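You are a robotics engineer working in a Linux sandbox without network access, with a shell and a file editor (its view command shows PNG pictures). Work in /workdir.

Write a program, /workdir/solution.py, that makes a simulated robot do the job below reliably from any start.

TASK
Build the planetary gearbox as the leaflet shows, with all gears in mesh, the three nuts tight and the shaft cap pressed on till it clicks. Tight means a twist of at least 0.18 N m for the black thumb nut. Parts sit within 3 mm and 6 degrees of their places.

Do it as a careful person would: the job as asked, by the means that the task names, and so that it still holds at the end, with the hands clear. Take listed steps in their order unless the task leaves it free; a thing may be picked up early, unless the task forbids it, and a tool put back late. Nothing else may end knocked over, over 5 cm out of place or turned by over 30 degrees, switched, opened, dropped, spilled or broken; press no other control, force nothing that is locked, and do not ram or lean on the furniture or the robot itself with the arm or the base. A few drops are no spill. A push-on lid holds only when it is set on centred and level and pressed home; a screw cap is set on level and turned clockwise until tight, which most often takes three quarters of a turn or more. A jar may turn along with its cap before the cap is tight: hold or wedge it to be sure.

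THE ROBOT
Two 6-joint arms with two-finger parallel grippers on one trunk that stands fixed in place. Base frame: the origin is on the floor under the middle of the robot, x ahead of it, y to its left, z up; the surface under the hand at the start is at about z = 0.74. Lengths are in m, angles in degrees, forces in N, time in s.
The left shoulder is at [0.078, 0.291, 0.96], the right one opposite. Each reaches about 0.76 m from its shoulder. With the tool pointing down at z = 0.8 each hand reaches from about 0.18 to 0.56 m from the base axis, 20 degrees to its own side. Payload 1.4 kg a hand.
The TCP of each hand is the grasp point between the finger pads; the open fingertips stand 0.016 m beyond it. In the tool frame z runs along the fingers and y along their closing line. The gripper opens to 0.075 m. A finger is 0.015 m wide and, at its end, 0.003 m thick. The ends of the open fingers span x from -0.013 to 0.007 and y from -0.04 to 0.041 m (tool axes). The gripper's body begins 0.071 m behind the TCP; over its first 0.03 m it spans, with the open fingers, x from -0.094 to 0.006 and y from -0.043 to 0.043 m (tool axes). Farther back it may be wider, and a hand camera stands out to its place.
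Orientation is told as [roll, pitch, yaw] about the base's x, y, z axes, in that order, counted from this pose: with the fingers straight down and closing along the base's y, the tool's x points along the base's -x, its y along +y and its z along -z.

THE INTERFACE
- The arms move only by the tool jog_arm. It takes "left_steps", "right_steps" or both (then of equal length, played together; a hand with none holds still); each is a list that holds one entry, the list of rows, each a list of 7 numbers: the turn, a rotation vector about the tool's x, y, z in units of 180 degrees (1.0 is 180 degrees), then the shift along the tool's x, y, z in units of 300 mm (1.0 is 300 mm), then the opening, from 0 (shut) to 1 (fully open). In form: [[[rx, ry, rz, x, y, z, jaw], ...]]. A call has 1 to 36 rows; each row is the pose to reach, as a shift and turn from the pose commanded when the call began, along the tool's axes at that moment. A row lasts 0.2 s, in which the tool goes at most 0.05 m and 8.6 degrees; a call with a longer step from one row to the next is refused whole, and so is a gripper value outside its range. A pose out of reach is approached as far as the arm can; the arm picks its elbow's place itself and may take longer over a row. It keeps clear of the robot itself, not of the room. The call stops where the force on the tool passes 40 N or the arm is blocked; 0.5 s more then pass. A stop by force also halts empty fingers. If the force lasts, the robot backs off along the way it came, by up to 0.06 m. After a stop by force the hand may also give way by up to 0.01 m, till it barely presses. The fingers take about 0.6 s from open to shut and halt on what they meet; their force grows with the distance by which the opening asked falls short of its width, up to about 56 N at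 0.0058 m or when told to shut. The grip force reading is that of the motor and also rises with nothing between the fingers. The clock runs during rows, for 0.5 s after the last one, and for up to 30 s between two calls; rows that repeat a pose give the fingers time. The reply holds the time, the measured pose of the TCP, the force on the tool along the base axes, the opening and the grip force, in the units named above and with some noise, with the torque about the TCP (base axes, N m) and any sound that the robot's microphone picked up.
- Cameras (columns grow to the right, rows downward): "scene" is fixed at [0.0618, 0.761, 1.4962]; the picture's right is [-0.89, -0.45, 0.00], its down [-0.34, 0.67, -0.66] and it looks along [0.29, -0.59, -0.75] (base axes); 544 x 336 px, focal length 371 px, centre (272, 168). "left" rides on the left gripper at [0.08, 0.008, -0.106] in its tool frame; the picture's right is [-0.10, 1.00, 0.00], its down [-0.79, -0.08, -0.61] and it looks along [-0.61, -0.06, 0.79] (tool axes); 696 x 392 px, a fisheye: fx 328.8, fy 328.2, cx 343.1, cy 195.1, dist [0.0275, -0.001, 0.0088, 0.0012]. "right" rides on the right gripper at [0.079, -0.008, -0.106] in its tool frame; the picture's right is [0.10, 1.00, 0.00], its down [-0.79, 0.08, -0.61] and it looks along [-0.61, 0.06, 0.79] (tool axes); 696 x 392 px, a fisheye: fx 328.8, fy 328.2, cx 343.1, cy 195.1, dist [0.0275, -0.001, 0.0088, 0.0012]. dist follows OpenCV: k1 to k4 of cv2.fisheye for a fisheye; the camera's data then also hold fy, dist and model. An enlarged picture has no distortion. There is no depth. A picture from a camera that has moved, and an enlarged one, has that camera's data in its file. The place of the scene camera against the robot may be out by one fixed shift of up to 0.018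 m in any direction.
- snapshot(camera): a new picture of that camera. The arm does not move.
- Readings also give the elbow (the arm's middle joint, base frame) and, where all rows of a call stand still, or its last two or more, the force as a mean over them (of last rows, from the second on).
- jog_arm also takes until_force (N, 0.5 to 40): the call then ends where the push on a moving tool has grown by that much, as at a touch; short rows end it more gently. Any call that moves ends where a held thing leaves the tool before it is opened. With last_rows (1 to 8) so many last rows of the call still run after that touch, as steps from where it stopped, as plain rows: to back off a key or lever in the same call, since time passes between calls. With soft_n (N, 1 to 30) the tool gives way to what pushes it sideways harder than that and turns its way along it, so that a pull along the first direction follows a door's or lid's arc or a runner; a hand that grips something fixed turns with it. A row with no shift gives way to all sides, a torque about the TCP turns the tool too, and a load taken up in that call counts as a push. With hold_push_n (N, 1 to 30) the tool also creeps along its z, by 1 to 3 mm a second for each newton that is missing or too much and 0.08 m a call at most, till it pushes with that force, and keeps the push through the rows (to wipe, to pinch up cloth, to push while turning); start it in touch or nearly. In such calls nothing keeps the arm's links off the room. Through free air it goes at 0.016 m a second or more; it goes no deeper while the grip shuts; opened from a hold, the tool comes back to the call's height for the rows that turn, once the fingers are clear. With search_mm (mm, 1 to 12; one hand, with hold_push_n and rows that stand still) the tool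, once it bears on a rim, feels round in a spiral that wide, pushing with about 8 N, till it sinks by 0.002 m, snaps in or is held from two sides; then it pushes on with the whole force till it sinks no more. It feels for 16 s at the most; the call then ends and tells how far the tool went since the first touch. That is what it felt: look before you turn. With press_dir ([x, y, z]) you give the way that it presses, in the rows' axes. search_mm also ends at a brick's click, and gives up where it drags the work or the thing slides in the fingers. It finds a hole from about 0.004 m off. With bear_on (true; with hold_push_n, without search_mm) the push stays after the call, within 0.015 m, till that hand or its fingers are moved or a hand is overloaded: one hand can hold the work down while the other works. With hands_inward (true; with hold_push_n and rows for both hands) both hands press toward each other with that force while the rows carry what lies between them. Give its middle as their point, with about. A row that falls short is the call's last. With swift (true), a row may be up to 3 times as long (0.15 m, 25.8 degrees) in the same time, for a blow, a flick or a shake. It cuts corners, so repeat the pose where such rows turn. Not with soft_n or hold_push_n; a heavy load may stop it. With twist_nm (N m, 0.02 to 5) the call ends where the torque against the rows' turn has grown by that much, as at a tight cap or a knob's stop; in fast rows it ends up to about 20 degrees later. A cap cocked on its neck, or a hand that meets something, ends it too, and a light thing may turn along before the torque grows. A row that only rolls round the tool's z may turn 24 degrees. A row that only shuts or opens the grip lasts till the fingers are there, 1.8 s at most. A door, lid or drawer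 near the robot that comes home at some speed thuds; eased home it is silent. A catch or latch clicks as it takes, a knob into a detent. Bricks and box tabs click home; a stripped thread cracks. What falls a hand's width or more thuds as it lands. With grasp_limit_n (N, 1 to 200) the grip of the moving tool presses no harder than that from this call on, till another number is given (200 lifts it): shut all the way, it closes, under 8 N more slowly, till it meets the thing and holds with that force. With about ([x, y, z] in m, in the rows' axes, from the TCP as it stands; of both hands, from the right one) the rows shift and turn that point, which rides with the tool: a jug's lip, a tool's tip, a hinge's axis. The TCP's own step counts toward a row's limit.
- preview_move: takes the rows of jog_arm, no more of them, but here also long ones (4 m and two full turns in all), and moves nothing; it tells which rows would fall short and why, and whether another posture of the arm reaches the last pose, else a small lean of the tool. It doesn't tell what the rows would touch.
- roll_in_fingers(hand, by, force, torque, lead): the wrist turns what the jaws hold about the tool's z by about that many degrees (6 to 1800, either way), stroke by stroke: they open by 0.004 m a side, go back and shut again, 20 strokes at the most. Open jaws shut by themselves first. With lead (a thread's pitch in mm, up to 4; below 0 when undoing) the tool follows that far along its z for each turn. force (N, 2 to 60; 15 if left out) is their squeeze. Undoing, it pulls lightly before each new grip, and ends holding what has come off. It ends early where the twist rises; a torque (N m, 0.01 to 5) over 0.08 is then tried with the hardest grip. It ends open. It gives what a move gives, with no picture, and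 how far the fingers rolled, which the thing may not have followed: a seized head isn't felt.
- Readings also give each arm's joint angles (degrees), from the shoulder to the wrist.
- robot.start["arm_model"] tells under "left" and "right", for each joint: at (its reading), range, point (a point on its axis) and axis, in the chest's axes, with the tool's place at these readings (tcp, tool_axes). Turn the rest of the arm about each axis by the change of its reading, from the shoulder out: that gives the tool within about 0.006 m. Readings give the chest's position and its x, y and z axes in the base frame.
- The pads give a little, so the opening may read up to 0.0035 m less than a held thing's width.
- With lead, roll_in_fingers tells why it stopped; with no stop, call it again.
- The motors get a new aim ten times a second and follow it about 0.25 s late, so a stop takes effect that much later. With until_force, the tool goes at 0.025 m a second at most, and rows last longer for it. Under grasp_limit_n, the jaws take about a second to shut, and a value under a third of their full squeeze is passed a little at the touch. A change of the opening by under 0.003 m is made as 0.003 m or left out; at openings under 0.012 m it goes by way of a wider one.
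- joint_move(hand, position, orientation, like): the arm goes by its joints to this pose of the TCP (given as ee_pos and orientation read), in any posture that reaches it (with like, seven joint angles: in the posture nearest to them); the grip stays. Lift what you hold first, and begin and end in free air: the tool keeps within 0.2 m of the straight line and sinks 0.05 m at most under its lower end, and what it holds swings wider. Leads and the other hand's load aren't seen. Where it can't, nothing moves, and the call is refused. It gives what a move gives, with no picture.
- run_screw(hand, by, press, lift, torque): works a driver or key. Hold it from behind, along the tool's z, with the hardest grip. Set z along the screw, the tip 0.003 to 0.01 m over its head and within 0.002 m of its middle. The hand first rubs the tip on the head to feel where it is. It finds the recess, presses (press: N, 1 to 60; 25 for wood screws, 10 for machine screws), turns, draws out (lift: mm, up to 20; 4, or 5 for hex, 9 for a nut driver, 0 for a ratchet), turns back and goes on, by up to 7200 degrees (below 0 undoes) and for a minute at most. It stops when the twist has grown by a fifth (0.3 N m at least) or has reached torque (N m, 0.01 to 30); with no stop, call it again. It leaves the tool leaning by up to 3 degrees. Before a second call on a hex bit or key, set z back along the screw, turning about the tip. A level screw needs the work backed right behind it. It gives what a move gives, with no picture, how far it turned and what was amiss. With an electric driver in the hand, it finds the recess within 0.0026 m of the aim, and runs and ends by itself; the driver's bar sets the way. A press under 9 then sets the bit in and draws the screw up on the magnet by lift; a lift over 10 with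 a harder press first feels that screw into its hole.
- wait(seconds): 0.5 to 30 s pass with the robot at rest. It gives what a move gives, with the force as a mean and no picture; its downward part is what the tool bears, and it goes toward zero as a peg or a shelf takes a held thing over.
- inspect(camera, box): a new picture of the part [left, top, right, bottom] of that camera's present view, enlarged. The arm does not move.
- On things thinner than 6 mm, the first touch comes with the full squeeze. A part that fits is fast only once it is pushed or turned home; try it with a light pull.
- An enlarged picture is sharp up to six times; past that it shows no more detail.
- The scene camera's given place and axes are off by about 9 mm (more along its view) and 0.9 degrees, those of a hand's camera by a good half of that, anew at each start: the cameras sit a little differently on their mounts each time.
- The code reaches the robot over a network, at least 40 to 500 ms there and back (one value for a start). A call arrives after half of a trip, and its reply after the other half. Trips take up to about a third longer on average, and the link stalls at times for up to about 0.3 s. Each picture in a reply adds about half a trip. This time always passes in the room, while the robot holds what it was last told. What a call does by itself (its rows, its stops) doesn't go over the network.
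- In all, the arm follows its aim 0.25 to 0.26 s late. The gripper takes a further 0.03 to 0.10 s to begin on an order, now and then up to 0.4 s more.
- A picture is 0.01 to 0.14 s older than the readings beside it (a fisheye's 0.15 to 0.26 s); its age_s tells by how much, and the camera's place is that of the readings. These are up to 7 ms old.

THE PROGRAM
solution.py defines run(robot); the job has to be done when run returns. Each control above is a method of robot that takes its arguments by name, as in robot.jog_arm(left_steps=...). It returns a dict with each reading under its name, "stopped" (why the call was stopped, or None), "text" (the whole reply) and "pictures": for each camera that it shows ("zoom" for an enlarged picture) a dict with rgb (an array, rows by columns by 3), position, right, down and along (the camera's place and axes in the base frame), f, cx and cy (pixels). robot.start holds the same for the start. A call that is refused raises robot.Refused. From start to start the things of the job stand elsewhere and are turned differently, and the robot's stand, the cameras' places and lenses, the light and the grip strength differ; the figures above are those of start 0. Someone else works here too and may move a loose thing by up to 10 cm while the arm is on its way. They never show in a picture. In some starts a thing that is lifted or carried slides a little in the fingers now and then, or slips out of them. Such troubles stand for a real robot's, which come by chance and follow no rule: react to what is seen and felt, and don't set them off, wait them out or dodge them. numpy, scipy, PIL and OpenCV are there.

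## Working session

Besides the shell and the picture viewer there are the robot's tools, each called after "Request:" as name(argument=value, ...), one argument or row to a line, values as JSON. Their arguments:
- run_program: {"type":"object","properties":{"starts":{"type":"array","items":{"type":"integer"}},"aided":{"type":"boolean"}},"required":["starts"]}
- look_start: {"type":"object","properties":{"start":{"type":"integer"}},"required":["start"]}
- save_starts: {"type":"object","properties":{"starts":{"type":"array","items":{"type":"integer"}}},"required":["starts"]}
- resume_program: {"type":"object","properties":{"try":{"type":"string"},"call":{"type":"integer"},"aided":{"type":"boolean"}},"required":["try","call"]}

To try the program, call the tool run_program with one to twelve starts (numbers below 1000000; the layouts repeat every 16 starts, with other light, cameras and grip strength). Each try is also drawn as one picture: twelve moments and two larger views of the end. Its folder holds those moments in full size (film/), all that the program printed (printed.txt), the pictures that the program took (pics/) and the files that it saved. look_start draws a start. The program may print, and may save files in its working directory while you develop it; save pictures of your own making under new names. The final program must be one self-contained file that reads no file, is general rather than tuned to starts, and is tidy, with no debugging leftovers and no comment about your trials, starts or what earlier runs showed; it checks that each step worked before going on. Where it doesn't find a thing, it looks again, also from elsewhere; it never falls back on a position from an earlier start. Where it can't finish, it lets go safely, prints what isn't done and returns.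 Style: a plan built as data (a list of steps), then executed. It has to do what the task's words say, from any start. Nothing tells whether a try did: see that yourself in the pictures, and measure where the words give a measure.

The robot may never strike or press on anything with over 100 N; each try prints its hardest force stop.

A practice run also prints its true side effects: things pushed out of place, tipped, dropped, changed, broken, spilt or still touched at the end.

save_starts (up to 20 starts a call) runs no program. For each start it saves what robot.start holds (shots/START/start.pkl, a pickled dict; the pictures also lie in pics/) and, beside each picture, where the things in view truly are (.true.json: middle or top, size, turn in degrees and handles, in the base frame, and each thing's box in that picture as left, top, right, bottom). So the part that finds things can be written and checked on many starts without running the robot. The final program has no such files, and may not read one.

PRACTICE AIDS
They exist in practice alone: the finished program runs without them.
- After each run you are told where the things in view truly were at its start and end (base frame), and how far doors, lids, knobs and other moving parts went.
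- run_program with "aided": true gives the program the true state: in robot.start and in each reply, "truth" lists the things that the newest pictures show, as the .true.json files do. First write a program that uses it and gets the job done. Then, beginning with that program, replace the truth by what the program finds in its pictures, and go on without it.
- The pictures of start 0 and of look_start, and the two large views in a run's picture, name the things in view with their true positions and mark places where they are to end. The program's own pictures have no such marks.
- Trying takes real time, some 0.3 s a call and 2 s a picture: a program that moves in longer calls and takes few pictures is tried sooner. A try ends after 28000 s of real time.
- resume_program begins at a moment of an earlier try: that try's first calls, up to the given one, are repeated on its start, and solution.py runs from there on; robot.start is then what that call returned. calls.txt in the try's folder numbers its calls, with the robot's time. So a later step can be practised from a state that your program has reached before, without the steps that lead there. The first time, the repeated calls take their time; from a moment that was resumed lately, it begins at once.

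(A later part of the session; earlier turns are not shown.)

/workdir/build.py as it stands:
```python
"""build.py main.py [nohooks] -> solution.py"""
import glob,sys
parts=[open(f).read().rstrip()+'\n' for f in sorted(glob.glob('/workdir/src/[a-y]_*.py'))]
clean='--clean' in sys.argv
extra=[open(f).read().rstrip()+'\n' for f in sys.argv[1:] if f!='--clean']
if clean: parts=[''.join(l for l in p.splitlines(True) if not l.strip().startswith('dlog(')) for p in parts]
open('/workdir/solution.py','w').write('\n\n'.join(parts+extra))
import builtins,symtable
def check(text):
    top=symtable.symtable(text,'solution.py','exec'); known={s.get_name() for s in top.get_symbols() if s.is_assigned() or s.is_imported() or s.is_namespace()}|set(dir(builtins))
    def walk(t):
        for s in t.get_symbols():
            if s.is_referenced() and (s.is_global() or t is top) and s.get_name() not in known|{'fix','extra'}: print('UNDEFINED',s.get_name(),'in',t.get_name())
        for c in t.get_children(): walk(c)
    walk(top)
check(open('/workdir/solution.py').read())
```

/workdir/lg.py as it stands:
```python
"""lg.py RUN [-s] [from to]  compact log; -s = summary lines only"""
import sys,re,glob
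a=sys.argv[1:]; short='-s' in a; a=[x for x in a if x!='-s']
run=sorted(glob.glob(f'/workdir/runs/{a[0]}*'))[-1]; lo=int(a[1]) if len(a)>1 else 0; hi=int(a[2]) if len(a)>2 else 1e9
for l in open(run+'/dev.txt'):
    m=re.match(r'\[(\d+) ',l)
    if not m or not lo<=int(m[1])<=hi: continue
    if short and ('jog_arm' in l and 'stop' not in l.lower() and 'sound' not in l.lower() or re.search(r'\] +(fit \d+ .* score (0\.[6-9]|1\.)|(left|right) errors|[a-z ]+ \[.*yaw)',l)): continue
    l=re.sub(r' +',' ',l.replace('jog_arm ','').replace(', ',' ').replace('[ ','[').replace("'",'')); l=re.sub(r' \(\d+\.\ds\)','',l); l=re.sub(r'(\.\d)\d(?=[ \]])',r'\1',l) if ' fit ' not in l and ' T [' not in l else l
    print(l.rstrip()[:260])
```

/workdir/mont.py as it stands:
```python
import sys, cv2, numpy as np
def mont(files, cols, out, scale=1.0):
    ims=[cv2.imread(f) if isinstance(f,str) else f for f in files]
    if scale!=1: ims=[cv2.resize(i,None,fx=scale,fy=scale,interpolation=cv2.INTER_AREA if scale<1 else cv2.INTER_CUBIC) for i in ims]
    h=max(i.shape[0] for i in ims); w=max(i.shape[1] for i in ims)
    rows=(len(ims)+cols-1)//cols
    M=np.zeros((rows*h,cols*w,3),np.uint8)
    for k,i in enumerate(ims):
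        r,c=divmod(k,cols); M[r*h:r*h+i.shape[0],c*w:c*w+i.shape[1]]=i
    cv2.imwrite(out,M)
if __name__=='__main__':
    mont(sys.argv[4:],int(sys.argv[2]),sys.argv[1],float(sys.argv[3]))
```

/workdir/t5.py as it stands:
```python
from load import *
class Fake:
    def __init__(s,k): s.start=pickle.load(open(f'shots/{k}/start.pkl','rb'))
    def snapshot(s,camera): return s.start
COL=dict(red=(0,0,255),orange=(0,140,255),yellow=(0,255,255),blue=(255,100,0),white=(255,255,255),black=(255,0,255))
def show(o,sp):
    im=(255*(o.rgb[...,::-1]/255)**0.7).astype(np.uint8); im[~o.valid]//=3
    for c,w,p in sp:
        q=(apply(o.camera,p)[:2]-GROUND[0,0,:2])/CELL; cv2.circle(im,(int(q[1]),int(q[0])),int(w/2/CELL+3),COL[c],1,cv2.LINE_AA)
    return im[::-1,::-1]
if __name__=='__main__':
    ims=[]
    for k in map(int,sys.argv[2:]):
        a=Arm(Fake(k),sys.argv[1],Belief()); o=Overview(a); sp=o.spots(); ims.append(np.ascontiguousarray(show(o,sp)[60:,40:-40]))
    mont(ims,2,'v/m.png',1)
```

```bash
cd /workdir && cat runs/027_start19/pics/058_zoom.json; echo; ls runs/027_start19/pics | sed -n '66,76p'; grep -E '^\[(25[2-8]) ' runs/027_start19/dev.txt | grep -E 'jog' | cut -c1-200; grep -E '^\[(21|23|25|27) ' runs/027_start19/dev.txt | grep -E 'jog' | cut -c1-200; cat load.py | head -50
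```

```text
{"position": [0.4598, 0.4627, 1.0256], "right": [-0.9968, -0.0394, -0.0707], "down": [-0.0727, 0.8201, 0.5677], "along": [0.0356, 0.5709, -0.8202], "f": 680.6, "cx": 322.8, "cy": 496.7, "age_s": 0.224}
051_zoom.png
053_zoom.json
053_zoom.png
056_zoom.json
056_zoom.png
058_zoom.json
058_zoom.png
061_left.json
061_left.png
062_zoom.json
062_zoom.png
[252 474s]    jog_arm left 20  [273.9 442.7 963.4] [0.0, -3.3, 27.8] F [-2.5, -0.9, -1.0] T [0.02, -0.01, -0.06] gap 24.6 0.1 
[253 480s]    jog_arm right 30  [ 349.5 -139.6  814.6] [-7.4, -21.7, 115.7] F [-0.5, -1.5, 0.3] T [0.01, 0.01, -0.02] gap 31.6 0.1 
[255 483s]    jog_arm right 8 {'until_force': 30} [ 350.  -145.1  781. ] [-6.9, -21.7, 114.8] F [0.4, -0.1, 2.4] T [-0.01, 0.05, 0.0] gap 31.6 0.1 
[256 484s]    jog_arm right 1  [ 350.  -145.   780.7] [-6.9, -21.7, 114.8] F [-1.5, -0.1, 2.2] T [-0.01, -0.05, -0.02] gap 14.4 55.9 
[257 487s]    jog_arm right 12  [ 351.8 -151.   897.2] [-6.8, -21.6, 114.7] F [0.2, 0.7, -1.3] T [0.02, -0.01, 0.0] gap 14.4 56.0 
[258 492s]    jog_arm right 19  [300.3 187.9 928. ] [12.7, -24.6, 8.2] F [-2.4, -6.1, -1.2] T [0.06, 0.0, 0.02] gap 14.4 56.0 
[21 20s]    jog_arm right 13  [ 462.5 -199.6  914.7] [6.8, 7.5, -53.4] F [-2.5, 0.5, -0.6] T [-0.02, -0.06, 0.03] gap 74.9 0.0 
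[23 23s]    jog_arm right 11  [ 383.7 -208.8  905.6] [19.5, -19.7, -17.5] F [3.2, 0.6, 0.5] T [-0.01, 0.04, -0.04] gap 74.9 0.1 
[25 27s]    jog_arm right 14  [ 368.  -184.9  901.6] [-14.4, -22.7, 42.4] F [1.7, 1.0, 0.0] T [-0.01, 0.04, -0.01] gap 74.9 0.1 
[27 30s]    jog_arm right 11  [ 433.  -163.   914.3] [-5.7, 4.7, 81.0] F [-4.1, -2.4, 0.0] T [0.03, -0.04, -0.02] gap 74.9 0.1 
import glob,pickle,sys
for _f in sorted(glob.glob('/workdir/src/[a-y]_*.py')): exec(compile(open(_f).read(),_f,'exec'))
from mont import mont
def view_of(p):
    R=np.c_[p['right'],p['down'],p['along']]; u,s,vt=np.linalg.svd(R)
    return View(p['rgb'],p['f'],p['cx'],p['cy'],pose(np.array(p['position'])*1000,u@vt))
def draw(view,items,scale=1,gamma=0.7,crop=None):
    im=(255*(view.rgb[...,::-1]/255)**gamma).astype(np.uint8)
    if scale!=1: im=cv2.resize(im,None,fx=scale,fy=scale,interpolation=cv2.INTER_CUBIC)
    im=np.ascontiguousarray(im); allp=[]
    for k,(shape,at) in enumerate(items):
        o=Outline(view,shape,at,[it for j,it in enumerate(items) if j!=k]); allp.append(o.pixels)
        for p,sil in zip(o.pixels,o.weight>0.5):
            cv2.circle(im,tuple(int(v) for v in ((p+0.5)*scale-0.5)*16),14,(0,255,0) if sil else (255,0,255),-1,cv2.LINE_AA,4)
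    if crop and len(allp[0]):
        lo=np.maximum(allp[0].min(0)-15,0)*scale; hi=(allp[0].max(0)+15)*scale
        im=im[int(lo[1]):int(hi[1]),int(lo[0]):int(hi[0])]; s=crop/max(im.shape[:2]); im=cv2.resize(im,None,fx=s,fy=s,interpolation=cv2.INTER_AREA if s<1 else cv2.INTER_CUBIC)
    return im
from scipy.spatial import cKDTree
np.set_printoptions(precision=2,suppress=True,linewidth=170)
def solve_shape(make,par,views,ats,free,reach=(2,1,0.6,0.4,0.3,0.3),prior=None,psig=1.5,others=None,verbose=True):
    """joint Gauss-Newton on shape parameters and one pose per view; prior: list of (mean,spread)"""
    par=dict(par); p0=dict(par); ats=list(ats)
    for R in reach:
        S=make(par); Sd=[make({**par,k:par[k]+0.05}) for k in free]; n=len(free)
        H=np.zeros((n+6*len(views),)*2); g=np.zeros(len(H)); sc=[]
        for i,v in enumerate(views):
            ot=others[i] if others else ()
            pm,ps=prior[i] if prior else (ats[i],spread_of(10,3))
            f=refine(v,S,ats[i],pm,ps,ot,reach=R); ats[i]=at=f.at; sc.append(f.score)
            o=Outline(v,S,at,ot); s=v.scale_at(at[:3,3]); w=max(R*s*0.7,1)
            off,sure=match(*o.peaks(int(2.5*w+2)),w); W=sure*o.weight/(0.1*s+0.3)**2*0.25
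            J=np.zeros((len(off),len(H))); J[:,n+6*i:n+6*i+6]=o.slopes(at)
            key=lambda p,a,w:np.c_[p,w*3]
            for k,S2 in enumerate(Sd):
                r2=S2.edges(apply(inverse(at),v.camera[:3,3])); d,j=cKDTree(key(r2[:,:3],0,r2[:,6:9])).query(key(o.points,0,o.away))
                dp=r2[j,:3]-o.points; al=o.along+r2[j,3:6]; al/=norm(al)[:,None]+1e-9
                dp-=(dp*al).sum(1)[:,None]*al
                dp[norm(dp)>0.2]=0
                J[:,k]=((v.project(apply(at,o.points+dp))-o.pixels)*o.normals).sum(1)/0.05
            H+=J.T@(J*W[:,None]); g+=J.T@(W*off); F=np.linalg.inv(ps)
            H[n+6*i:n+6*i+6,n+6*i:n+6*i+6]+=F; g[n+6*i:n+6*i+6]-=F@difference(at,pm)
        for k,name in enumerate(free): H[k,k]+=1/psig**2; g[k]-=(par[name]-p0[name])/psig**2
        x=np.linalg.solve(H,g); sd=np.sqrt(np.diag(np.linalg.inv(H)))
        for k,name in enumerate(free): par[name]+=x[k]
        ats=[nudged(a,x[n+6*i:n+6*i+6]) for i,a in enumerate(ats)]
    if verbose: print('  '.join(f'{k}={par[k]:.2f}({sd[j]:.2f})' for j,k in enumerate(free)),'| scores',np.round(sc,2))
    return par,ats

def vw(e): return View(e['rgb'],e['f'],*e['c'],e['cam'])
```

```bash
cd /workdir && cat > x6.py <<'E'
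def run(robot):
    s=robot.start; print({k:s[k] for k in s if k.startswith('right_')})
    for k in range(3):
        r=robot.snapshot(camera='right'); p=r['pictures']['right']; print(r['time'],p['position'],p['along'],p.get('age_s'),r['right_ee_pos'],r['right_contact_force'])
        cv2.imwrite(f'w{k}.png',p['rgb'][...,::-1]); robot.wait(seconds=1.0)
    for dz in (0.1,-0.1):
        r=robot.jog_arm(right_steps=[[[0,0,0,0,0,-dz,1]]*3]); print(r['right_ee_pos'],r['right_contact_force'])
    r=robot.snapshot(camera='right'); p=r['pictures']['right']; print(r['time'],p['position'],p['along']); cv2.imwrite('w3.png',p['rgb'][...,::-1])
    r=robot.snapshot(camera='scene'); cv2.imwrite('w4.png',r['pictures']['scene']['rgb'][...,::-1])
E
python build.py x6.py
```

```text
UNDEFINED dlog in best_way
UNDEFINED dlog in line_up
UNDEFINED dlog in insert
UNDEFINED dlog in lower
UNDEFINED dlog in sits
UNDEFINED dlog in tighten
```

Request:
resume_program(
  try="027_start19",
  call=56,
)

```text
start 19: the program crashed; ended at 80 s after 1 calls; force stops 0; side effects: none; picture: runs/029_start19/film.png
truly, at the start (base frame, m): gearbox base middle [0.381, 0.171, 0.795], turned -8.0 degrees; red planet carrier middle [0.299, 0.358, 0.758], turned -81.0 degrees; yellow planet carrier middle [0.469, 0.364, 0.767], turned -106.0 degrees; ring gear middle [0.318, 0.517, 0.758], turned -119.0 degrees; planet gear middle [0.287, -0.01, 0.753], turned -90.0 degrees; planet gear middle [0.287, -0.078, 0.753], turned -73.0 degrees; planet gear middle [0.287, -0.146, 0.753], turned -56.0 degrees; ring gear middle [0.467, 0.53, 0.758], turned -91.0 degrees; planet gear middle [0.355, -0.014, 0.753], turned -81.0 degrees; planet gear middle [0.355, -0.082, 0.753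], turned -64.0 degrees; planet gear middle [0.355, -0.15, 0.753], turned -47.0 degrees; sun gear middle [0.29, -0.22, 0.767], turned -90.0 degrees; gearbox bridge middle [0.462, -0.185, 0.748], turned -82.0 degrees; crank handle middle [0.489, -0.03, 0.76], turned -68.0 degrees; white spacer middle [0.362, 0.427, 0.749], turned -91.0 degrees; white spacer middle [0.384, 0.378, 0.749], turned -91.0 degrees
truly, at the end (base frame, m): gearbox base middle [0.381, 0.171, 0.795], turned -8.0 degrees; red planet carrier middle [0.299, 0.358, 0.758], turned -81.0 degrees; yellow planet carrier middle [0.469, 0.364, 0.767], turned -106.0 degrees; ring gear middle [0.318, 0.517, 0.758], turned -119.0 degrees; planet gear middle [0.287, -0.01, 0.753], turned -90.0 degrees; planet gear middle [0.287, -0.078, 0.753], turned -73.0 degrees; planet gear middle [0.287, -0.146, 0.753], turned -56.0 degrees; ring gear middle [0.467, 0.53, 0.758], turned -91.0 degrees; planet gear middle [0.355, -0.014, 0.753], turned -81.0 degrees; planet gear middle [0.355, -0.082, 0.753], turned -64.0 degrees; planet gear middle [0.355, -0.15, 0.753], turned -47.0 degrees; sun gear middle [0.29, -0.22, 0.767], turned -90.0 degrees; gearbox bridge middle [0.462, -0.185, 0.748], turned -82.0 degrees; crank handle middle [0.489, -0.03, 0.76], turned -68.0 degrees; white spacer middle [0.362, 0.427, 0.749], turned -91.0 degrees; white spacer middle [0.384, 0.378, 0.749], turned -91.0 degrees
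{'right_ee_pos': [0.3311, 0.144, 0.9558], 'right_orientation': [3.2, -22.3, 50.7], 'right_contact_force': [-6.4, -8.5, -3.2], 'right_mean force': [-2.82, -4.14, -0.95], 'right_wrist_torque': [0.04, -0.08, -0.02], 'right_finger_gap': 0.0749, 'right_finger_force': 0.0, 'right_joint angles': [57.9, 51.2, 0.0, 36.6, 69.6, 89.5, 6.6], 'right_elbow': [0.1801, -0.109, 1.125]}
Traceback (most recent call last):
  File "solution.py", line 1624, in run
    r=robot.snapshot(camera='right'); p=r['pictures']['right']; print(r['time'],p['position'],p['along'],p.get('age_s'),r['right_ee_pos'],r['right_contact_force'])
                                                                      ~^^^^^^^^
KeyError: 'time'
```

```bash
cd /workdir && sed -i "s/r\['time'\],//g; s/,r\['right_ee_pos'\],r\['right_contact_force'\])$/,list(r))/" x6.py && python build.py x6.py >/dev/null; cat x6.py | head -6
```

```text
def run(robot):
    s=robot.start; print({k:s[k] for k in s if k.startswith('right_')})
    for k in range(3):
        r=robot.snapshot(camera='right'); p=r['pictures']['right']; print(p['position'],p['along'],p.get('age_s'),list(r))
        cv2.imwrite(f'w{k}.png',p['rgb'][...,::-1]); robot.wait(seconds=1.0)
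    for dz in (0.1,-0.1):
```

Request:
resume_program(
  try="027_start19",
  call=56,
)

```text
start 19: the program ran to its end; ended at 88 s after 10 calls; force stops 0; side effects: none; picture: runs/030_start19/film.png
truly, at the start (base frame, m): gearbox base middle [0.381, 0.171, 0.795], turned -8.0 degrees; red planet carrier middle [0.299, 0.358, 0.758], turned -81.0 degrees; yellow planet carrier middle [0.469, 0.364, 0.767], turned -106.0 degrees; ring gear middle [0.318, 0.517, 0.758], turned -119.0 degrees; planet gear middle [0.287, -0.01, 0.753], turned -90.0 degrees; planet gear middle [0.287, -0.078, 0.753], turned -73.0 degrees; planet gear middle [0.287, -0.146, 0.753], turned -56.0 degrees; ring gear middle [0.467, 0.53, 0.758], turned -91.0 degrees; planet gear middle [0.355, -0.014, 0.753], turned -81.0 degrees; planet gear middle [0.355, -0.082, 0.753], turned -64.0 degrees; planet gear middle [0.355, -0.15, 0.753], turned -47.0 degrees; sun gear middle [0.29, -0.22, 0.767], turned -90.0 degrees; gearbox bridge middle [0.462, -0.185, 0.748], turned -82.0 degrees; crank handle middle [0.489, -0.03, 0.76], turned -68.0 degrees; white spacer middle [0.362, 0.427, 0.749], turned -91.0 degrees; white spacer middle [0.384, 0.378, 0.749], turned -91.0 degrees
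truly, at the end (base frame, m): gearbox base middle [0.381, 0.171, 0.795], turned -8.0 degrees; red planet carrier middle [0.299, 0.358, 0.758], turned -81.0 degrees; yellow planet carrier middle [0.469, 0.364, 0.767], turned -106.0 degrees; ring gear middle [0.318, 0.517, 0.758], turned -119.0 degrees; planet gear middle [0.287, -0.01, 0.753], turned -90.0 degrees; planet gear middle [0.287, -0.078, 0.753], turned -73.0 degrees; planet gear middle [0.287, -0.146, 0.753], turned -56.0 degrees; ring gear middle [0.467, 0.53, 0.758], turned -91.0 degrees; planet gear middle [0.355, -0.014, 0.753], turned -81.0 degrees; planet gear middle [0.355, -0.082, 0.753], turned -64.0 degrees; planet gear middle [0.355, -0.15, 0.753], turned -47.0 degrees; sun gear middle [0.29, -0.22, 0.767], turned -90.0 degrees; gearbox bridge middle [0.462, -0.185, 0.748], turned -82.0 degrees; crank handle middle [0.489, -0.03, 0.76], turned -68.0 degrees; white spacer middle [0.362, 0.427, 0.749], turned -91.0 degrees; white spacer middle [0.384, 0.378, 0.749], turned -91.0 degrees
{'right_ee_pos': [0.3311, 0.144, 0.9558], 'right_orientation': [3.2, -22.3, 50.7], 'right_contact_force': [-6.4, -8.5, -3.2], 'right_mean force': [-2.82, -4.14, -0.95], 'right_wrist_torque': [0.04, -0.08, -0.02], 'right_finger_gap': 0.0749, 'right_finger_force': 0.0, 'right_joint angles': [57.9, 51.2, 0.0, 36.6, 69.6, 89.5, 6.6], 'right_elbow': [0.1801, -0.109, 1.125]}
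[0.2696 0.0479 1.0235] [ 0.4656  0.7323 -0.497 ] 0.211 ['stopped', 'text', 'taken', 'pictures']
[0.2696 0.0479 1.0245] [ 0.4659  0.7332 -0.4953] 0.202 ['stopped', 'text', 'taken', 'pictures']
[0.2697 0.0479 1.0245] [ 0.4659  0.7333 -0.4952] 0.194 ['stopped', 'text', 'taken', 'pictures']
[0.3249, 0.1325, 0.9831] [-1.3, -2.4, -1.8]
[0.3301, 0.1421, 0.9583] [0.5, 0.2, 1.7]
[0.2689 0.0467 1.0267] [ 0.4637  0.7306 -0.5013]
```

```bash
cd /workdir && cat > /tmp/c.py <<'E'
import cv2,numpy as np
r='/workdir/runs/030_start19/'
ims=[cv2.imread(r+f'w{k}.png') for k in range(4)]
g=[cv2.cvtColor(i,6).astype(np.float32)[0:200,200:500] for i in ims]
for k in range(1,4): print(k,cv2.phaseCorrelate(g[0],g[k]))
cv2.imwrite('/tmp/m.png',np.hstack([ims[0],cv2.resize(cv2.imread(r+'w4.png'),(635,392))]))
E
python /tmp/c.py
```

```text
1 ((3.460714761292678, -28.22381456730747), 0.4918221219380697)
2 ((3.547891814579174, -28.4590291431615), 0.49584293772379556)
3 ((3.129713351212274, -25.67361500304), 0.5054595040003459)
```

View /tmp/m.png

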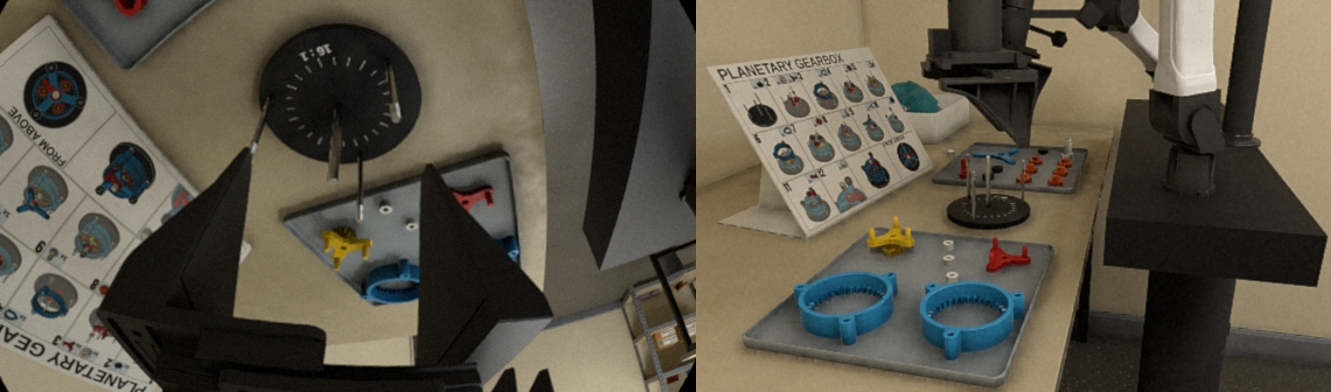

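```bash
cd /workdir && cat src/b_shape.py | sed -n 1,150p
```

```text
# ------------------------------------------------------------------ shapes made of upright slabs


def circle(radius, at=(0, 0)):
    return polar(radius, np.linspace(0, 360, int(24 + 2 * radius), endpoint=False)) + at


def hole(radius, at=(0, 0)):
    return circle(radius, at)[::-1]


def rotated(loop, degrees):
    return np.asarray(loop, float) @ spin(UP * degrees)[:2, :2].T


class Slab:
    """Outlines (anticlockwise) and holes (clockwise) extruded from z0 to z1."""
    CELL = 0.25

    def __init__(self, loops, z0, z1, step=1.0, tone=0, seen=True):
        self.loops = [np.asarray(loop, float) for loop in loops]
        self.z0, self.z1, self.step, self.tone, self.seen = z0, z1, step, tone, seen
        corners = np.vstack(self.loops)
        self.low = corners.min(0) - 1
        self.size = np.ceil((corners.max(0) + 1 - self.low) / self.CELL).astype(int)
        self.mask = np.zeros(self.size[::-1], np.uint8)
        cv2.fillPoly(self.mask, [np.round((loop - self.low) / self.CELL * 16).astype(np.int32)
                                 for loop in self.loops], 1, shift=4)
        self.core = cv2.erode(self.mask, cv2.getStructuringElement(cv2.MORPH_ELLIPSE, (5, 5)))
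        self.middle = (corners.min(0) + corners.max(0)) / 2
        self.radius = norm(corners - self.middle).max()

    def placed(self, at):
        """This slab at an upright pose."""
        loops = [rotated(loop, yaw_of(at)) + at[:2, 3] for loop in self.loops]
        return Slab(loops, self.z0 + at[2, 3], self.z1 + at[2, 3], self.step, self.tone, self.seen)

    def covers(self, xy, mask):
        i = np.clip(((xy - self.low) / self.CELL + 0.5).astype(int), 0, self.size - 1)
        return mask[i[..., 1], i[..., 0]] > 0

    def holds(self, p):
        return (p[:, 2] > self.z0) & (p[:, 2] < self.z1) & self.covers(p[:, :2], self.mask)

    def hides(self, p, eye):
        """Which of the points p lie behind this slab as seen from the eye."""
        hidden = np.zeros(len(p), bool)
        margin = 0.3
        if self.z1 - self.z0 < 2 * margin:
            return hidden
        ray = eye - p
        rise = np.where(np.abs(ray[:, 2]) < 1e-6, 1e-6, ray[:, 2])
        ta, tb = (self.z0 + margin - p[:, 2]) / rise, (self.z1 - margin - p[:, 2]) / rise
        run = norm(ray[:, :2]) + 1e-6
        nearest = ((self.middle - p[:, :2]) * ray[:, :2]).sum(1) / run ** 2
        miss = norm(p[:, :2] + nearest[:, None] * ray[:, :2] - self.middle)
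        half = np.sqrt(np.maximum(self.radius ** 2 - miss ** 2, 0)) / run
        t0 = np.maximum.reduce([np.minimum(ta, tb), nearest - half, np.zeros(len(p))])
        t1 = np.minimum.reduce([np.maximum(ta, tb), nearest + half, np.ones(len(p))])
        k = np.flatnonzero(t1 > t0)
        if len(k):
            count = int(np.clip(((t1 - t0) * run)[k].max() / 1.2, 4, 30))
            t = t0[k, None] + (t1 - t0)[k, None] * np.linspace(0, 1, count)
            hidden[k] = self.covers(p[k, None, :2] + t[..., None] * ray[k, None, :2], self.core).any(1)
        return hidden

    def rims(self):
        """Rows of point, outward normal, and +1 on the top rim or -1 on the bottom rim."""
        rows = []
        for loop in self.loops:
            side = np.roll(loop, -1, 0) - loop
            ends = np.r_[0, np.cumsum(norm(side))]
            count = max(12, int(ends[-1] / self.step))
            s = (np.arange(count) + 0.5) * ends[-1] / count
            k = np.searchsorted(ends, s) - 1
            along = side[k] / norm(side[k])[:, None]
            xy = loop[k] + along * (s - ends[k])[:, None]
            for z, face in ((self.z1, 1), (self.z0, -1)):
                rows.append(np.c_[xy, np.full(count, z), along[:, 1], -along[:, 0], np.tile([0, face], (count, 1))])
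        return np.vstack(rows)

    def skin(self):
        """Points all over the walls, some 2.5 mm apart."""
        xy = self.rims()
        xy = xy[xy[:, 6] > 0][::max(1, int(2.5 / self.step)), :2]
        return np.vstack([np.c_[xy, np.full(len(xy), z)] for z in np.arange(self.z1, self.z0, -5.0)])

    def flanks(self, eye):
        """Rows as in rims, with 0 last, along the upright edges of the silhouette."""
        rows = [np.zeros((0, 7))]
        z = np.arange(self.z0 + 1, self.z1 - 0.5, self.step)
        for loop in self.loops:
            side = np.roll(loop, -1, 0) - loop
            out = np.c_[side[:, 1], -side[:, 0]] / norm(side)[:, None]
            facing = ((eye[:2] - loop) * out).sum(1) > 0
            before = np.roll(out, 1, 0)
            convex = before[:, 0] * out[:, 1] - before[:, 1] * out[:, 0] > 0
            for k in np.flatnonzero((facing != np.roll(facing, 1)) & convex):
                n = (out[k] + before[k]) / norm(out[k] + before[k])
                rows.append(np.c_[np.tile(loop[k], (len(z), 1)), z, np.tile([*n, 0, 0], (len(z), 1))])
        return np.vstack(rows)


class Shape:
    """A rigid part: its slabs, the turn after which it looks the same, and its colour."""

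    def __init__(self, slabs, period=0, colour=None):
        self.slabs, self.period, self.colour = slabs, period, colour
        self.rims = [self.exposed(s, s.rims()) if s.seen else np.zeros((0, 7)) for s in slabs]
        self.radius = max(norm(np.vstack(s.loops)).max() for s in slabs)
        self.height = max(s.z1 for s in slabs)
        self.skin = np.vstack([s.skin() for s in slabs if s.z1 - s.z0 > 1])

    def joined(self, other, at):
        """This shape with another one fixed to it."""
        return Shape([*self.slabs, *(slab.placed(at) for slab in other.slabs)], self.period, self.colour)

    def exposed(self, slab, rows):
        probe = rows[:, :3] + rows[:, 3:6] * 0.4 - np.outer(rows[:, 6], UP) * 0.3
        buried = np.zeros(len(rows), bool)
        for other in self.slabs:
            if other is not slab:
                buried |= other.holds(probe)
        return rows[~buried]

    def hides(self, p, eye):
        hidden = np.zeros(len(p), bool)
        for slab in self.slabs:
            k = np.flatnonzero(~hidden)
            hidden[k] = slab.hides(p[k], eye)
        return hidden

    def edges(self, eye):
        """The edges in sight of the eye. Rows of point, direction along, direction away, is-silhouette, tone."""
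        found = []
        for slab, rims in zip(self.slabs, self.rims):
            if not slab.seen:
                continue
            rows = np.vstack([rims, self.exposed(slab, slab.flanks(eye))])
            point, out, face = rows[:, :3], rows[:, 3:6], rows[:, 6]
            wall, level = ((eye - point) * out).sum(1) > 0, (eye[2] - point[:, 2]) * face > 0
            silhouette = (face == 0) | (wall != level)
            along = np.where(face[:, None] == 0, UP, out @ [[0, 1, 0], [-1, 0, 0], [0, 0, 0]])
            rows = np.c_[point, along, out + np.outer(face, UP), silhouette, slab.tone * silhouette]
            found.append(rows[wall | level | (face == 0)])
        rows = np.vstack(found)
        return rows[~self.hides(rows[:, :3] + 0.15 * rows[:, 6:9] * (1, 1, 0), eye)]
```

```bash
cd /workdir && cat t10.py t8.py; python lg.py 027_start21 -s | grep -E 'STEP|WAY|TROUBLE' | cut -c1-150 | head -30; grep -E '^\[[0-9]+ [0-9]+s\]   [a-z]' runs/027_start21/dev.txt | grep yaw | head -21 | sed -E 's/ +/ /g' | cut -c1-70; ls runs/027_start21/*.pkl | head -20
```

```text
from load import *
from t5 import Fake,show
import json
def arm_from(run,name):
    side=name.split('_')[1]
    a=Arm(Fake(0),side,Belief())
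    j=json.load(open(f'runs/{run}/pics/{name}.json')); j['rgb']=cv2.imread(f'runs/{run}/pics/{name}.png')[...,::-1].copy()
    a.lens=j; a.robot.start['pictures'][side]=j
    return a
if __name__=='__main__':
    ims=[]
    for n in sys.argv[2:]:
        a=arm_from(sys.argv[1],n); o=Overview(a); sp=o.spots(); im=show(o,sp)
        m=colour_masks(o.rgb,1/CELL,o.valid)['black'][::-1,::-1]
        im=im.copy(); im[m&o.valid[::-1,::-1]]=(90,0,90)
        ims.append(np.ascontiguousarray(im[60:,40:-40])); print([(c,round(w)) for c,w,p in sp if c=='black'])
    mont(ims,2,'v/m.png',0.7)
from load import *
V=pickle.load(open('runs/009_start16/views.pkl','rb'))
def nut(p): return Shape([Slab([polar(p['r']+p['a']*np.cos(np.radians(12*FLUTES)),FLUTES),hole(p['h'])],0.5,p['z'],0.7,tone=-1)],30)
def cap(p): return Shape([Slab([circle(p['r'])],0.3,p['z1'],0.5),Slab([circle(p['r2'])],p['z1'],p['z2'],0.5)],0)
for kind,mk,par,z in (('nut',nut,dict(r=12.6,a=.43,h=3.6,z=9.7),741.8),('cap',cap,dict(r=9,z1=11,r2=8.8,z2=13.5),738.6)):
    E=[e for e in V if e['kind']==kind and e['score']>.7 and e['n']>29]; print(len(E),[e['n'] for e in E])
    vs=[vw(e) for e in E]; pr=[(upright((*e['at'][:2,3],z),yaw_of(e['at'])),spread_of((8,8,.5),(.2,.2,5))) for e in E]
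    solve_shape(mk,par,vs,[e['at'] for e in E],list(par),prior=pr)
[0 0s] STEP 0 finding the parts
[76 140s] STEP 1 standing the base within reach
[79 148s] WAY (base left 20) cost 1.2
[90 170s] STEP 2 a spacer on a post
[90 170s] WAY (spacer left 10) cost 1.9
[105 204s] STEP 3 a spacer on a post
[105 204s] WAY (spacer left 10) cost 1.9
[120 239s] STEP 4 a spacer on a post
[120 239s] WAY None cost inf
[120 239s] WAY None cost inf
[120 239s] TROUBLE Trouble(there was no direct way to bring the spacer to its seat)
[120 239s] STEP 4 a spacer on a post 1
[123 244s] WAY None cost inf
[123 244s] WAY None cost inf
[123 244s] TROUBLE Trouble(there was no direct way to bring the spacer to its seat)
[123 244s] STEP 4 a spacer on a post 2
[126 248s] WAY None cost inf
[126 248s] WAY None cost inf
[126 248s] TROUBLE Trouble(there was no direct way to bring the spacer to its seat)
[126 248s] STEP 4 a spacer on a post 3
[129 252s] WAY None cost inf
[129 252s] WAY None cost inf
[129 252s] TROUBLE Trouble(there was no direct way to bring the spacer to its seat)
[76 140s] bridge [ 540.15 -195.26 742.2 ] yaw 6.3 [3.81 3.68 0.8 0.13 
[76 140s] sun [ 382.34 -223.44 743.18] yaw -1.7 [3.92 3.55 1.78 0.17 0
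[76 140s] planet [385.82 -13.42 742.63] yaw -1.9 [3.65 3.69 1.43 0.19 
[76 140s] planet [453.45 -19.68 742.79] yaw 7.4 [3.63 3.61 0.8 0.18 0.
[76 140s] planet [451.36 -87.63 742.9 ] yaw -5.6 [3.61 3.62 0.77 0.18 
[76 140s] planet [ 449.32 -155.56 742.85] yaw 11.3 [3.74 3.55 0.77 0.1
[76 140s] planet [383.72 -81.53 742.93] yaw 15.2 [3.73 3.56 1.42 0.19 
[76 140s] planet [ 381.72 -149.46 742.88] yaw 2.2 [3.75 3.56 1.43 0.19
[76 140s] nut [521.95 -70.84 742.32] yaw 13.1 [3.68 3.65 0.78 0.19 0.1
[76 140s] nut [ 444.82 -242.48 742.56] yaw 13.4 [3.92 3.54 0.81 0.19 0
[76 140s] cap [ 629.46 -100.33 740.52] yaw -19.9 [4.4 4.47 2.18 0.2 0.
[76 140s] ring [410.25 533.47 742.69] yaw -34.8 [4.29 3.77 0.99 0.13 0
[76 140s] yellow carrier [557.44 357.7 742.18] yaw 38.1 [3.77 4.15 1.3
[76 140s] red carrier [388.38 372.73 742.33] yaw -56.8 [3.78 3.81 0.99
[76 140s] spacer [451. 433.82 742.42] yaw 15.3 [4.01 3.76 0.97 0.19 0.
[76 140s] spacer [479.46 333.62 742.19] yaw 16.7 [4.1 3.85 1.98 0.19 0
[76 140s] spacer [549.16 592.91 746.43] yaw 8.0 [5.06 4.13 2.06 0.2 0.
[76 140s] base [580.76 158.66 739.88] yaw -49.2 [3.84 3.7 1.09 0.13 0.
[76 140s] crank [577.94 -44.9 741.71] yaw 6.5 [3.78 3.91 1.37 0.19 0.1
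[76 140s] ring [560.18 524.1 742.66] yaw -6.9 [4.51 3.8 1.12 0.15 0.15
[76 140s] nut [528.85 -12.36 742.23] yaw 13.0 [4.33 3.97 1.75 0.19 0.1
runs/027_start21/state_00_c0.pkl
runs/027_start21/state_01_c76.pkl
runs/027_start21/state_02_c90.pkl
runs/027_start21/state_03_c105.pkl
runs/027_start21/state_04_c120.pkl
runs/027_start21/state_04_c123.pkl
runs/027_start21/state_04_c126.pkl
runs/027_start21/state_04_c129.pkl
```

```bash
cd /workdir && grep -E 'spacer score' runs/027_start21/dev.txt | sed -E 's/ +/ /g' | cut -c1-150 | head -14; python lg.py 027_start22 -s | awk '/STEP 9/,0' | grep -v ' lag ' | cut -c1-170 | head -24
```

```text
[17 8s] fit 23 r spacer score 0.46 n 224 d [ -4.66 -0.86 0.09 0.13 -0.27 -24.85] at [ 627.85 -104.15 742.59] yaw -24.8 (0.1s)
[35 48s] fit 46 l spacer score 0.96 n 229 d [-0.84 -0.7 -0.73 -0.17 -0.4 15.13] at [447.02 436.97 741.77] yaw 15.1 (0.3s)
[35 48s] fit 47 l spacer score 0.95 n 226 d [-0.05 -0. -0.66 -0.23 -0.33 2.65] at [446.97 436.95 741.84] yaw 17.8 (0.2s)
[36 48s] fit 48 l spacer score 0.95 n 224 d [-2.46 1.07 -1.31 -0.3 -0.3 16.64] at [477.18 336.48 741.19] yaw 16.6 (0.1s)
[36 48s] fit 49 l spacer score 0.95 n 224 d [-0. -0. -1.31 -0.36 -0.22 0.37] at [477.17 336.48 741.19] yaw 17.0 (0.1s)
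[37 48s] fit 50 l spacer score 0.55 n 224 d [24.24 -1.67 8.98 0.5 -0.36 9.69] at [537.82 593.49 751.48] yaw 9.7 (0.1s)
[37 48s] fit 51 l spacer score 0.55 n 221 d [ 0.73 0.31 8.39 0.48 -0.46 -1.7 ] at [538.49 593.92 750.89] yaw 8.0 (0.2s)
[39 60s] fit 54 l spacer score 0.00 n 0 d [-0.22 1.29 1.43 0. 0. 0. ] at [475.44 335.53 742.58] yaw 16.8 (0.1s)
[39 60s] fit 55 l spacer score 0.92 n 235 d [-0.51 -1.14 -1.52 -0.37 -0.19 -1.38] at [447.14 433.62 739.88] yaw 15.8 (0.1s)
[41 64s] fit 57 l spacer score 0.93 n 222 d [ 1.46 -0.8 -2.49 -0.09 -0.4 -0.55] at [448.07 434.13 739.5 ] yaw 15.3 (0.2s)
[43 69s] fit 59 l spacer score 0.94 n 227 d [ 0.86 -0.14 -0.97 -0.39 -0.21 -0.09] at [447.35 434.64 740.73] yaw 15.4 (0.2s)
[92 176s] fit 73 l spacer score 0.98 n 226 d [-0.09 -2.9 0.93 -0.21 -0.04 0.8 ] at [479.81 330.95 743.09] yaw 17.5 (0.2s)
[97 189s] fit 75 l spacer score 0.84 n 138 d [ 0.11 -0.74 -0.61 -0.26 0.27 0.07] at [435.55 220.55 862.56] yaw 130.5 (0.1s)
[99 192s] fit 77 l spacer score 0.76 n 139 d [-0.08 -0.49 -0.46 -0.2 0.05 0.07] at [435.18 220.62 845.26] yaw 130.4 (0.1s)
[210 444s] STEP 9 a lower planet
[210 444s] WAY (planet left 20) cost 4.7
[218 470s] miss [2.2 0.1 77.9 -0.1 -0.3 0.0]
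[220 474s] miss [1.2 0.4 0.8 0.0 -0. 0.3]
[222 478s] miss [1.0 0.4 0.9 0.0 0.0 0.3]
[223 482s] lower 10.0 [0.2 -0.3 0.2 0.2 -0.0 0.0]
[226 486s] sits planet [0.1 -0.1 6.1 -3.3 -2.1 -0. ]
[226 486s] TROUBLE Trouble("the planet doesnt sit in its seat")
[226 486s] STEP 9 a lower planet 1
[229 491s] WAY None cost inf
[229 491s] WAY None cost inf
[229 491s] TROUBLE Trouble(there was no direct way to bring the planet to its seat)
[229 491s] STEP 9 a lower planet 2
[232 497s] WAY None cost inf
[232 497s] WAY None cost inf
[232 497s] TROUBLE Trouble(there was no direct way to bring the planet to its seat)
[232 497s] STEP 9 a lower planet 3
[235 502s] WAY None cost inf
[235 502s] WAY None cost inf
[235 502s] TROUBLE Trouble(there was no direct way to bring the planet to its seat)
[235 502s] sizes {base: 0.0 spacer: 0.0 red carrier: 0.0 yellow carrier: -0.0 ring: -0.0 planet: 0.0 sun: -0.0 bridge: 0.0 nut: -0.1 crank: 0.1 cap: -0.01}
[235 502s] missing []
```

```bash
cd /workdir && python lg.py 027_start22 210 229 | grep -E 'fit|left' | cut -c1-170 | tail -22; ls runs/027_start22/fits | grep -E 'c22[2-9]'; python mont.py /tmp/m.png 3 0.62 runs/027_start21/fits/0050* runs/027_start22/fits/*c222_planet* runs/027_start22/fits/*c226_planet*
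```

```text
[217 470s] left 12 [446. 85.3 893.1] [0.1 -18.3 -19.9] F [6.4 -3.6 0.9] T [0.08 0.05 0.01] gap 14.6 56.5
[218 470s] fit 172 l base score 0.77 n 1004 d [-0.19 -0.84 -0.17 0.05 0.11 0.06] at [421.3 90.24 739.25] yaw -22.0
[218 470s] fit 173 l red carrier score 0.80 n 192 d [0.19 0.02 0.14 -0.09 0.13 0.12] at [421.74 90.41 753.54] yaw -23.0
[218 470s] fit 174 l planet score 0.76 n 409 d [0.22 -0.61 -0.35 -0.41 -0.29 0.18] at [451.48 80.26 864. ] yaw 40.5
[219 474s] left 12 [444.7 84.3 816. ] [-0.1 -17.8 -19.9] F [0.8 0.2 1.2] T [0.04 0.01 0.02] gap 14.6 56.7
[220 474s] fit 175 l base score 0.73 n 1273 d [-0.91 0.24 -0.09 0.07 0.04 0.12] at [421.04 91.07 739.33] yaw -21.8
[220 474s] fit 176 l red carrier score 0.77 n 299 d [0.03 -0. -0.01 0.06 -0. -0.31] at [421.32 90.62 753.41] yaw -23.3
[220 474s] fit 177 l planet score 0.71 n 268 d [-0.04 0.13 0.08 0.04 -0.04 0.03] at [449.65 79.91 787.2 ] yaw 40.5
[221 478s] left 6 [444.1 83.2 816.1] [-0.1 -17.8 -20.0] F [-1.9 1.0 -0.6] T [-0.02 -0.01 -0.03] gap 14.6 57.2
[222 478s] fit 178 l base score 0.68 n 1277 d [-0.27 -0.99 0.07 0.06 -0.02 -0.1 ] at [420.76 89.88 739.48] yaw -22.0
[222 478s] fit 179 l red carrier score 0.79 n 299 d [0.07 -0.13 -0.01 0.04 -0.01 -0.1 ] at [420.94 90.07 753.4 ] yaw -23.4
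[222 478s] fit 180 l planet score 0.70 n 269 d [-0.01 0.01 0.03 -0. 0.05 -0.02] at [449.15 79.21 787.26] yaw 40.5
[223 482s] left 9 {until_force: 28} [444.1 81.9 802.5] [0.0 -17.7 -20.4] F [-0.3 1.2 1.8] T [0.02 0.0 0.02] gap 14.6 57.1
[224 483s] left 1 [444.4 81.5 801.8] [0.0 -17.6 -20.4] F [-1.9 2.6 0.2] T [0.01 0.0 0.0] gap 24.5 0.0
[225 486s] left 10 [444.9 82.2 889.2] [0.0 -17.6 -20.4] F [0.8 -0.3 -1.1] T [-0.04 -0.01 0.01] gap 24.5 0.1
[226 486s] fit 181 l base score 0.79 n 904 d [0.69 0.17 -0.07 0.08 -0.06 -0.04] at [421.69 90.16 739.33] yaw -22.0
[226 486s] fit 182 l red carrier score 0.82 n 101 d [0.28 0.04 -0.01 -0.01 0.02 0.04] at [421.39 89.98 753.4 ] yaw -23.4
[226 486s] fit 183 l planet score 0.33 n 391 d [0.15 -0.09 -0.53 -0.02 -0.08 0.42] at [448.96 78.17 762.85] yaw 40.5
[226 486s] fit 184 l planet score 0.73 n 398 d [0.3 -0.39 5.63 -3.38 -2.22 1.45] at [449.28 78.03 769. ] yaw 41.6
[227 489s] left 1 [445.2 82.3 889.6] [0.0 -17.6 -20.4] F [-0.2 1.2 -1.7] T [-0.02 0.03 0.01] gap 32.5 0.1
[228 491s] left 8 [415.9 89. 901.5] [-0.6 1.5 -30.4] F [-2.9 2.1 -1.2] T [0.04 -0.06 0.0] gap 32.5 0.0
[229 491s] fit 185 l base score 0.82 n 1879 d [-0.17 -0.94 -0.17 -0.04 0.04 -0.12] at [420.72 89.34 739.23] yaw -22.1
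0178_c222_base_0.68.jpg
0179_c222_red_carrier_0.79.jpg
0180_c222_planet_0.70.jpg
0181_c226_base_0.79.jpg
0182_c226_red_carrier_0.82.jpg
0183_c226_planet_0.33.jpg
0184_c226_planet_0.73.jpg
0185_c229_base_0.82.jpg
```

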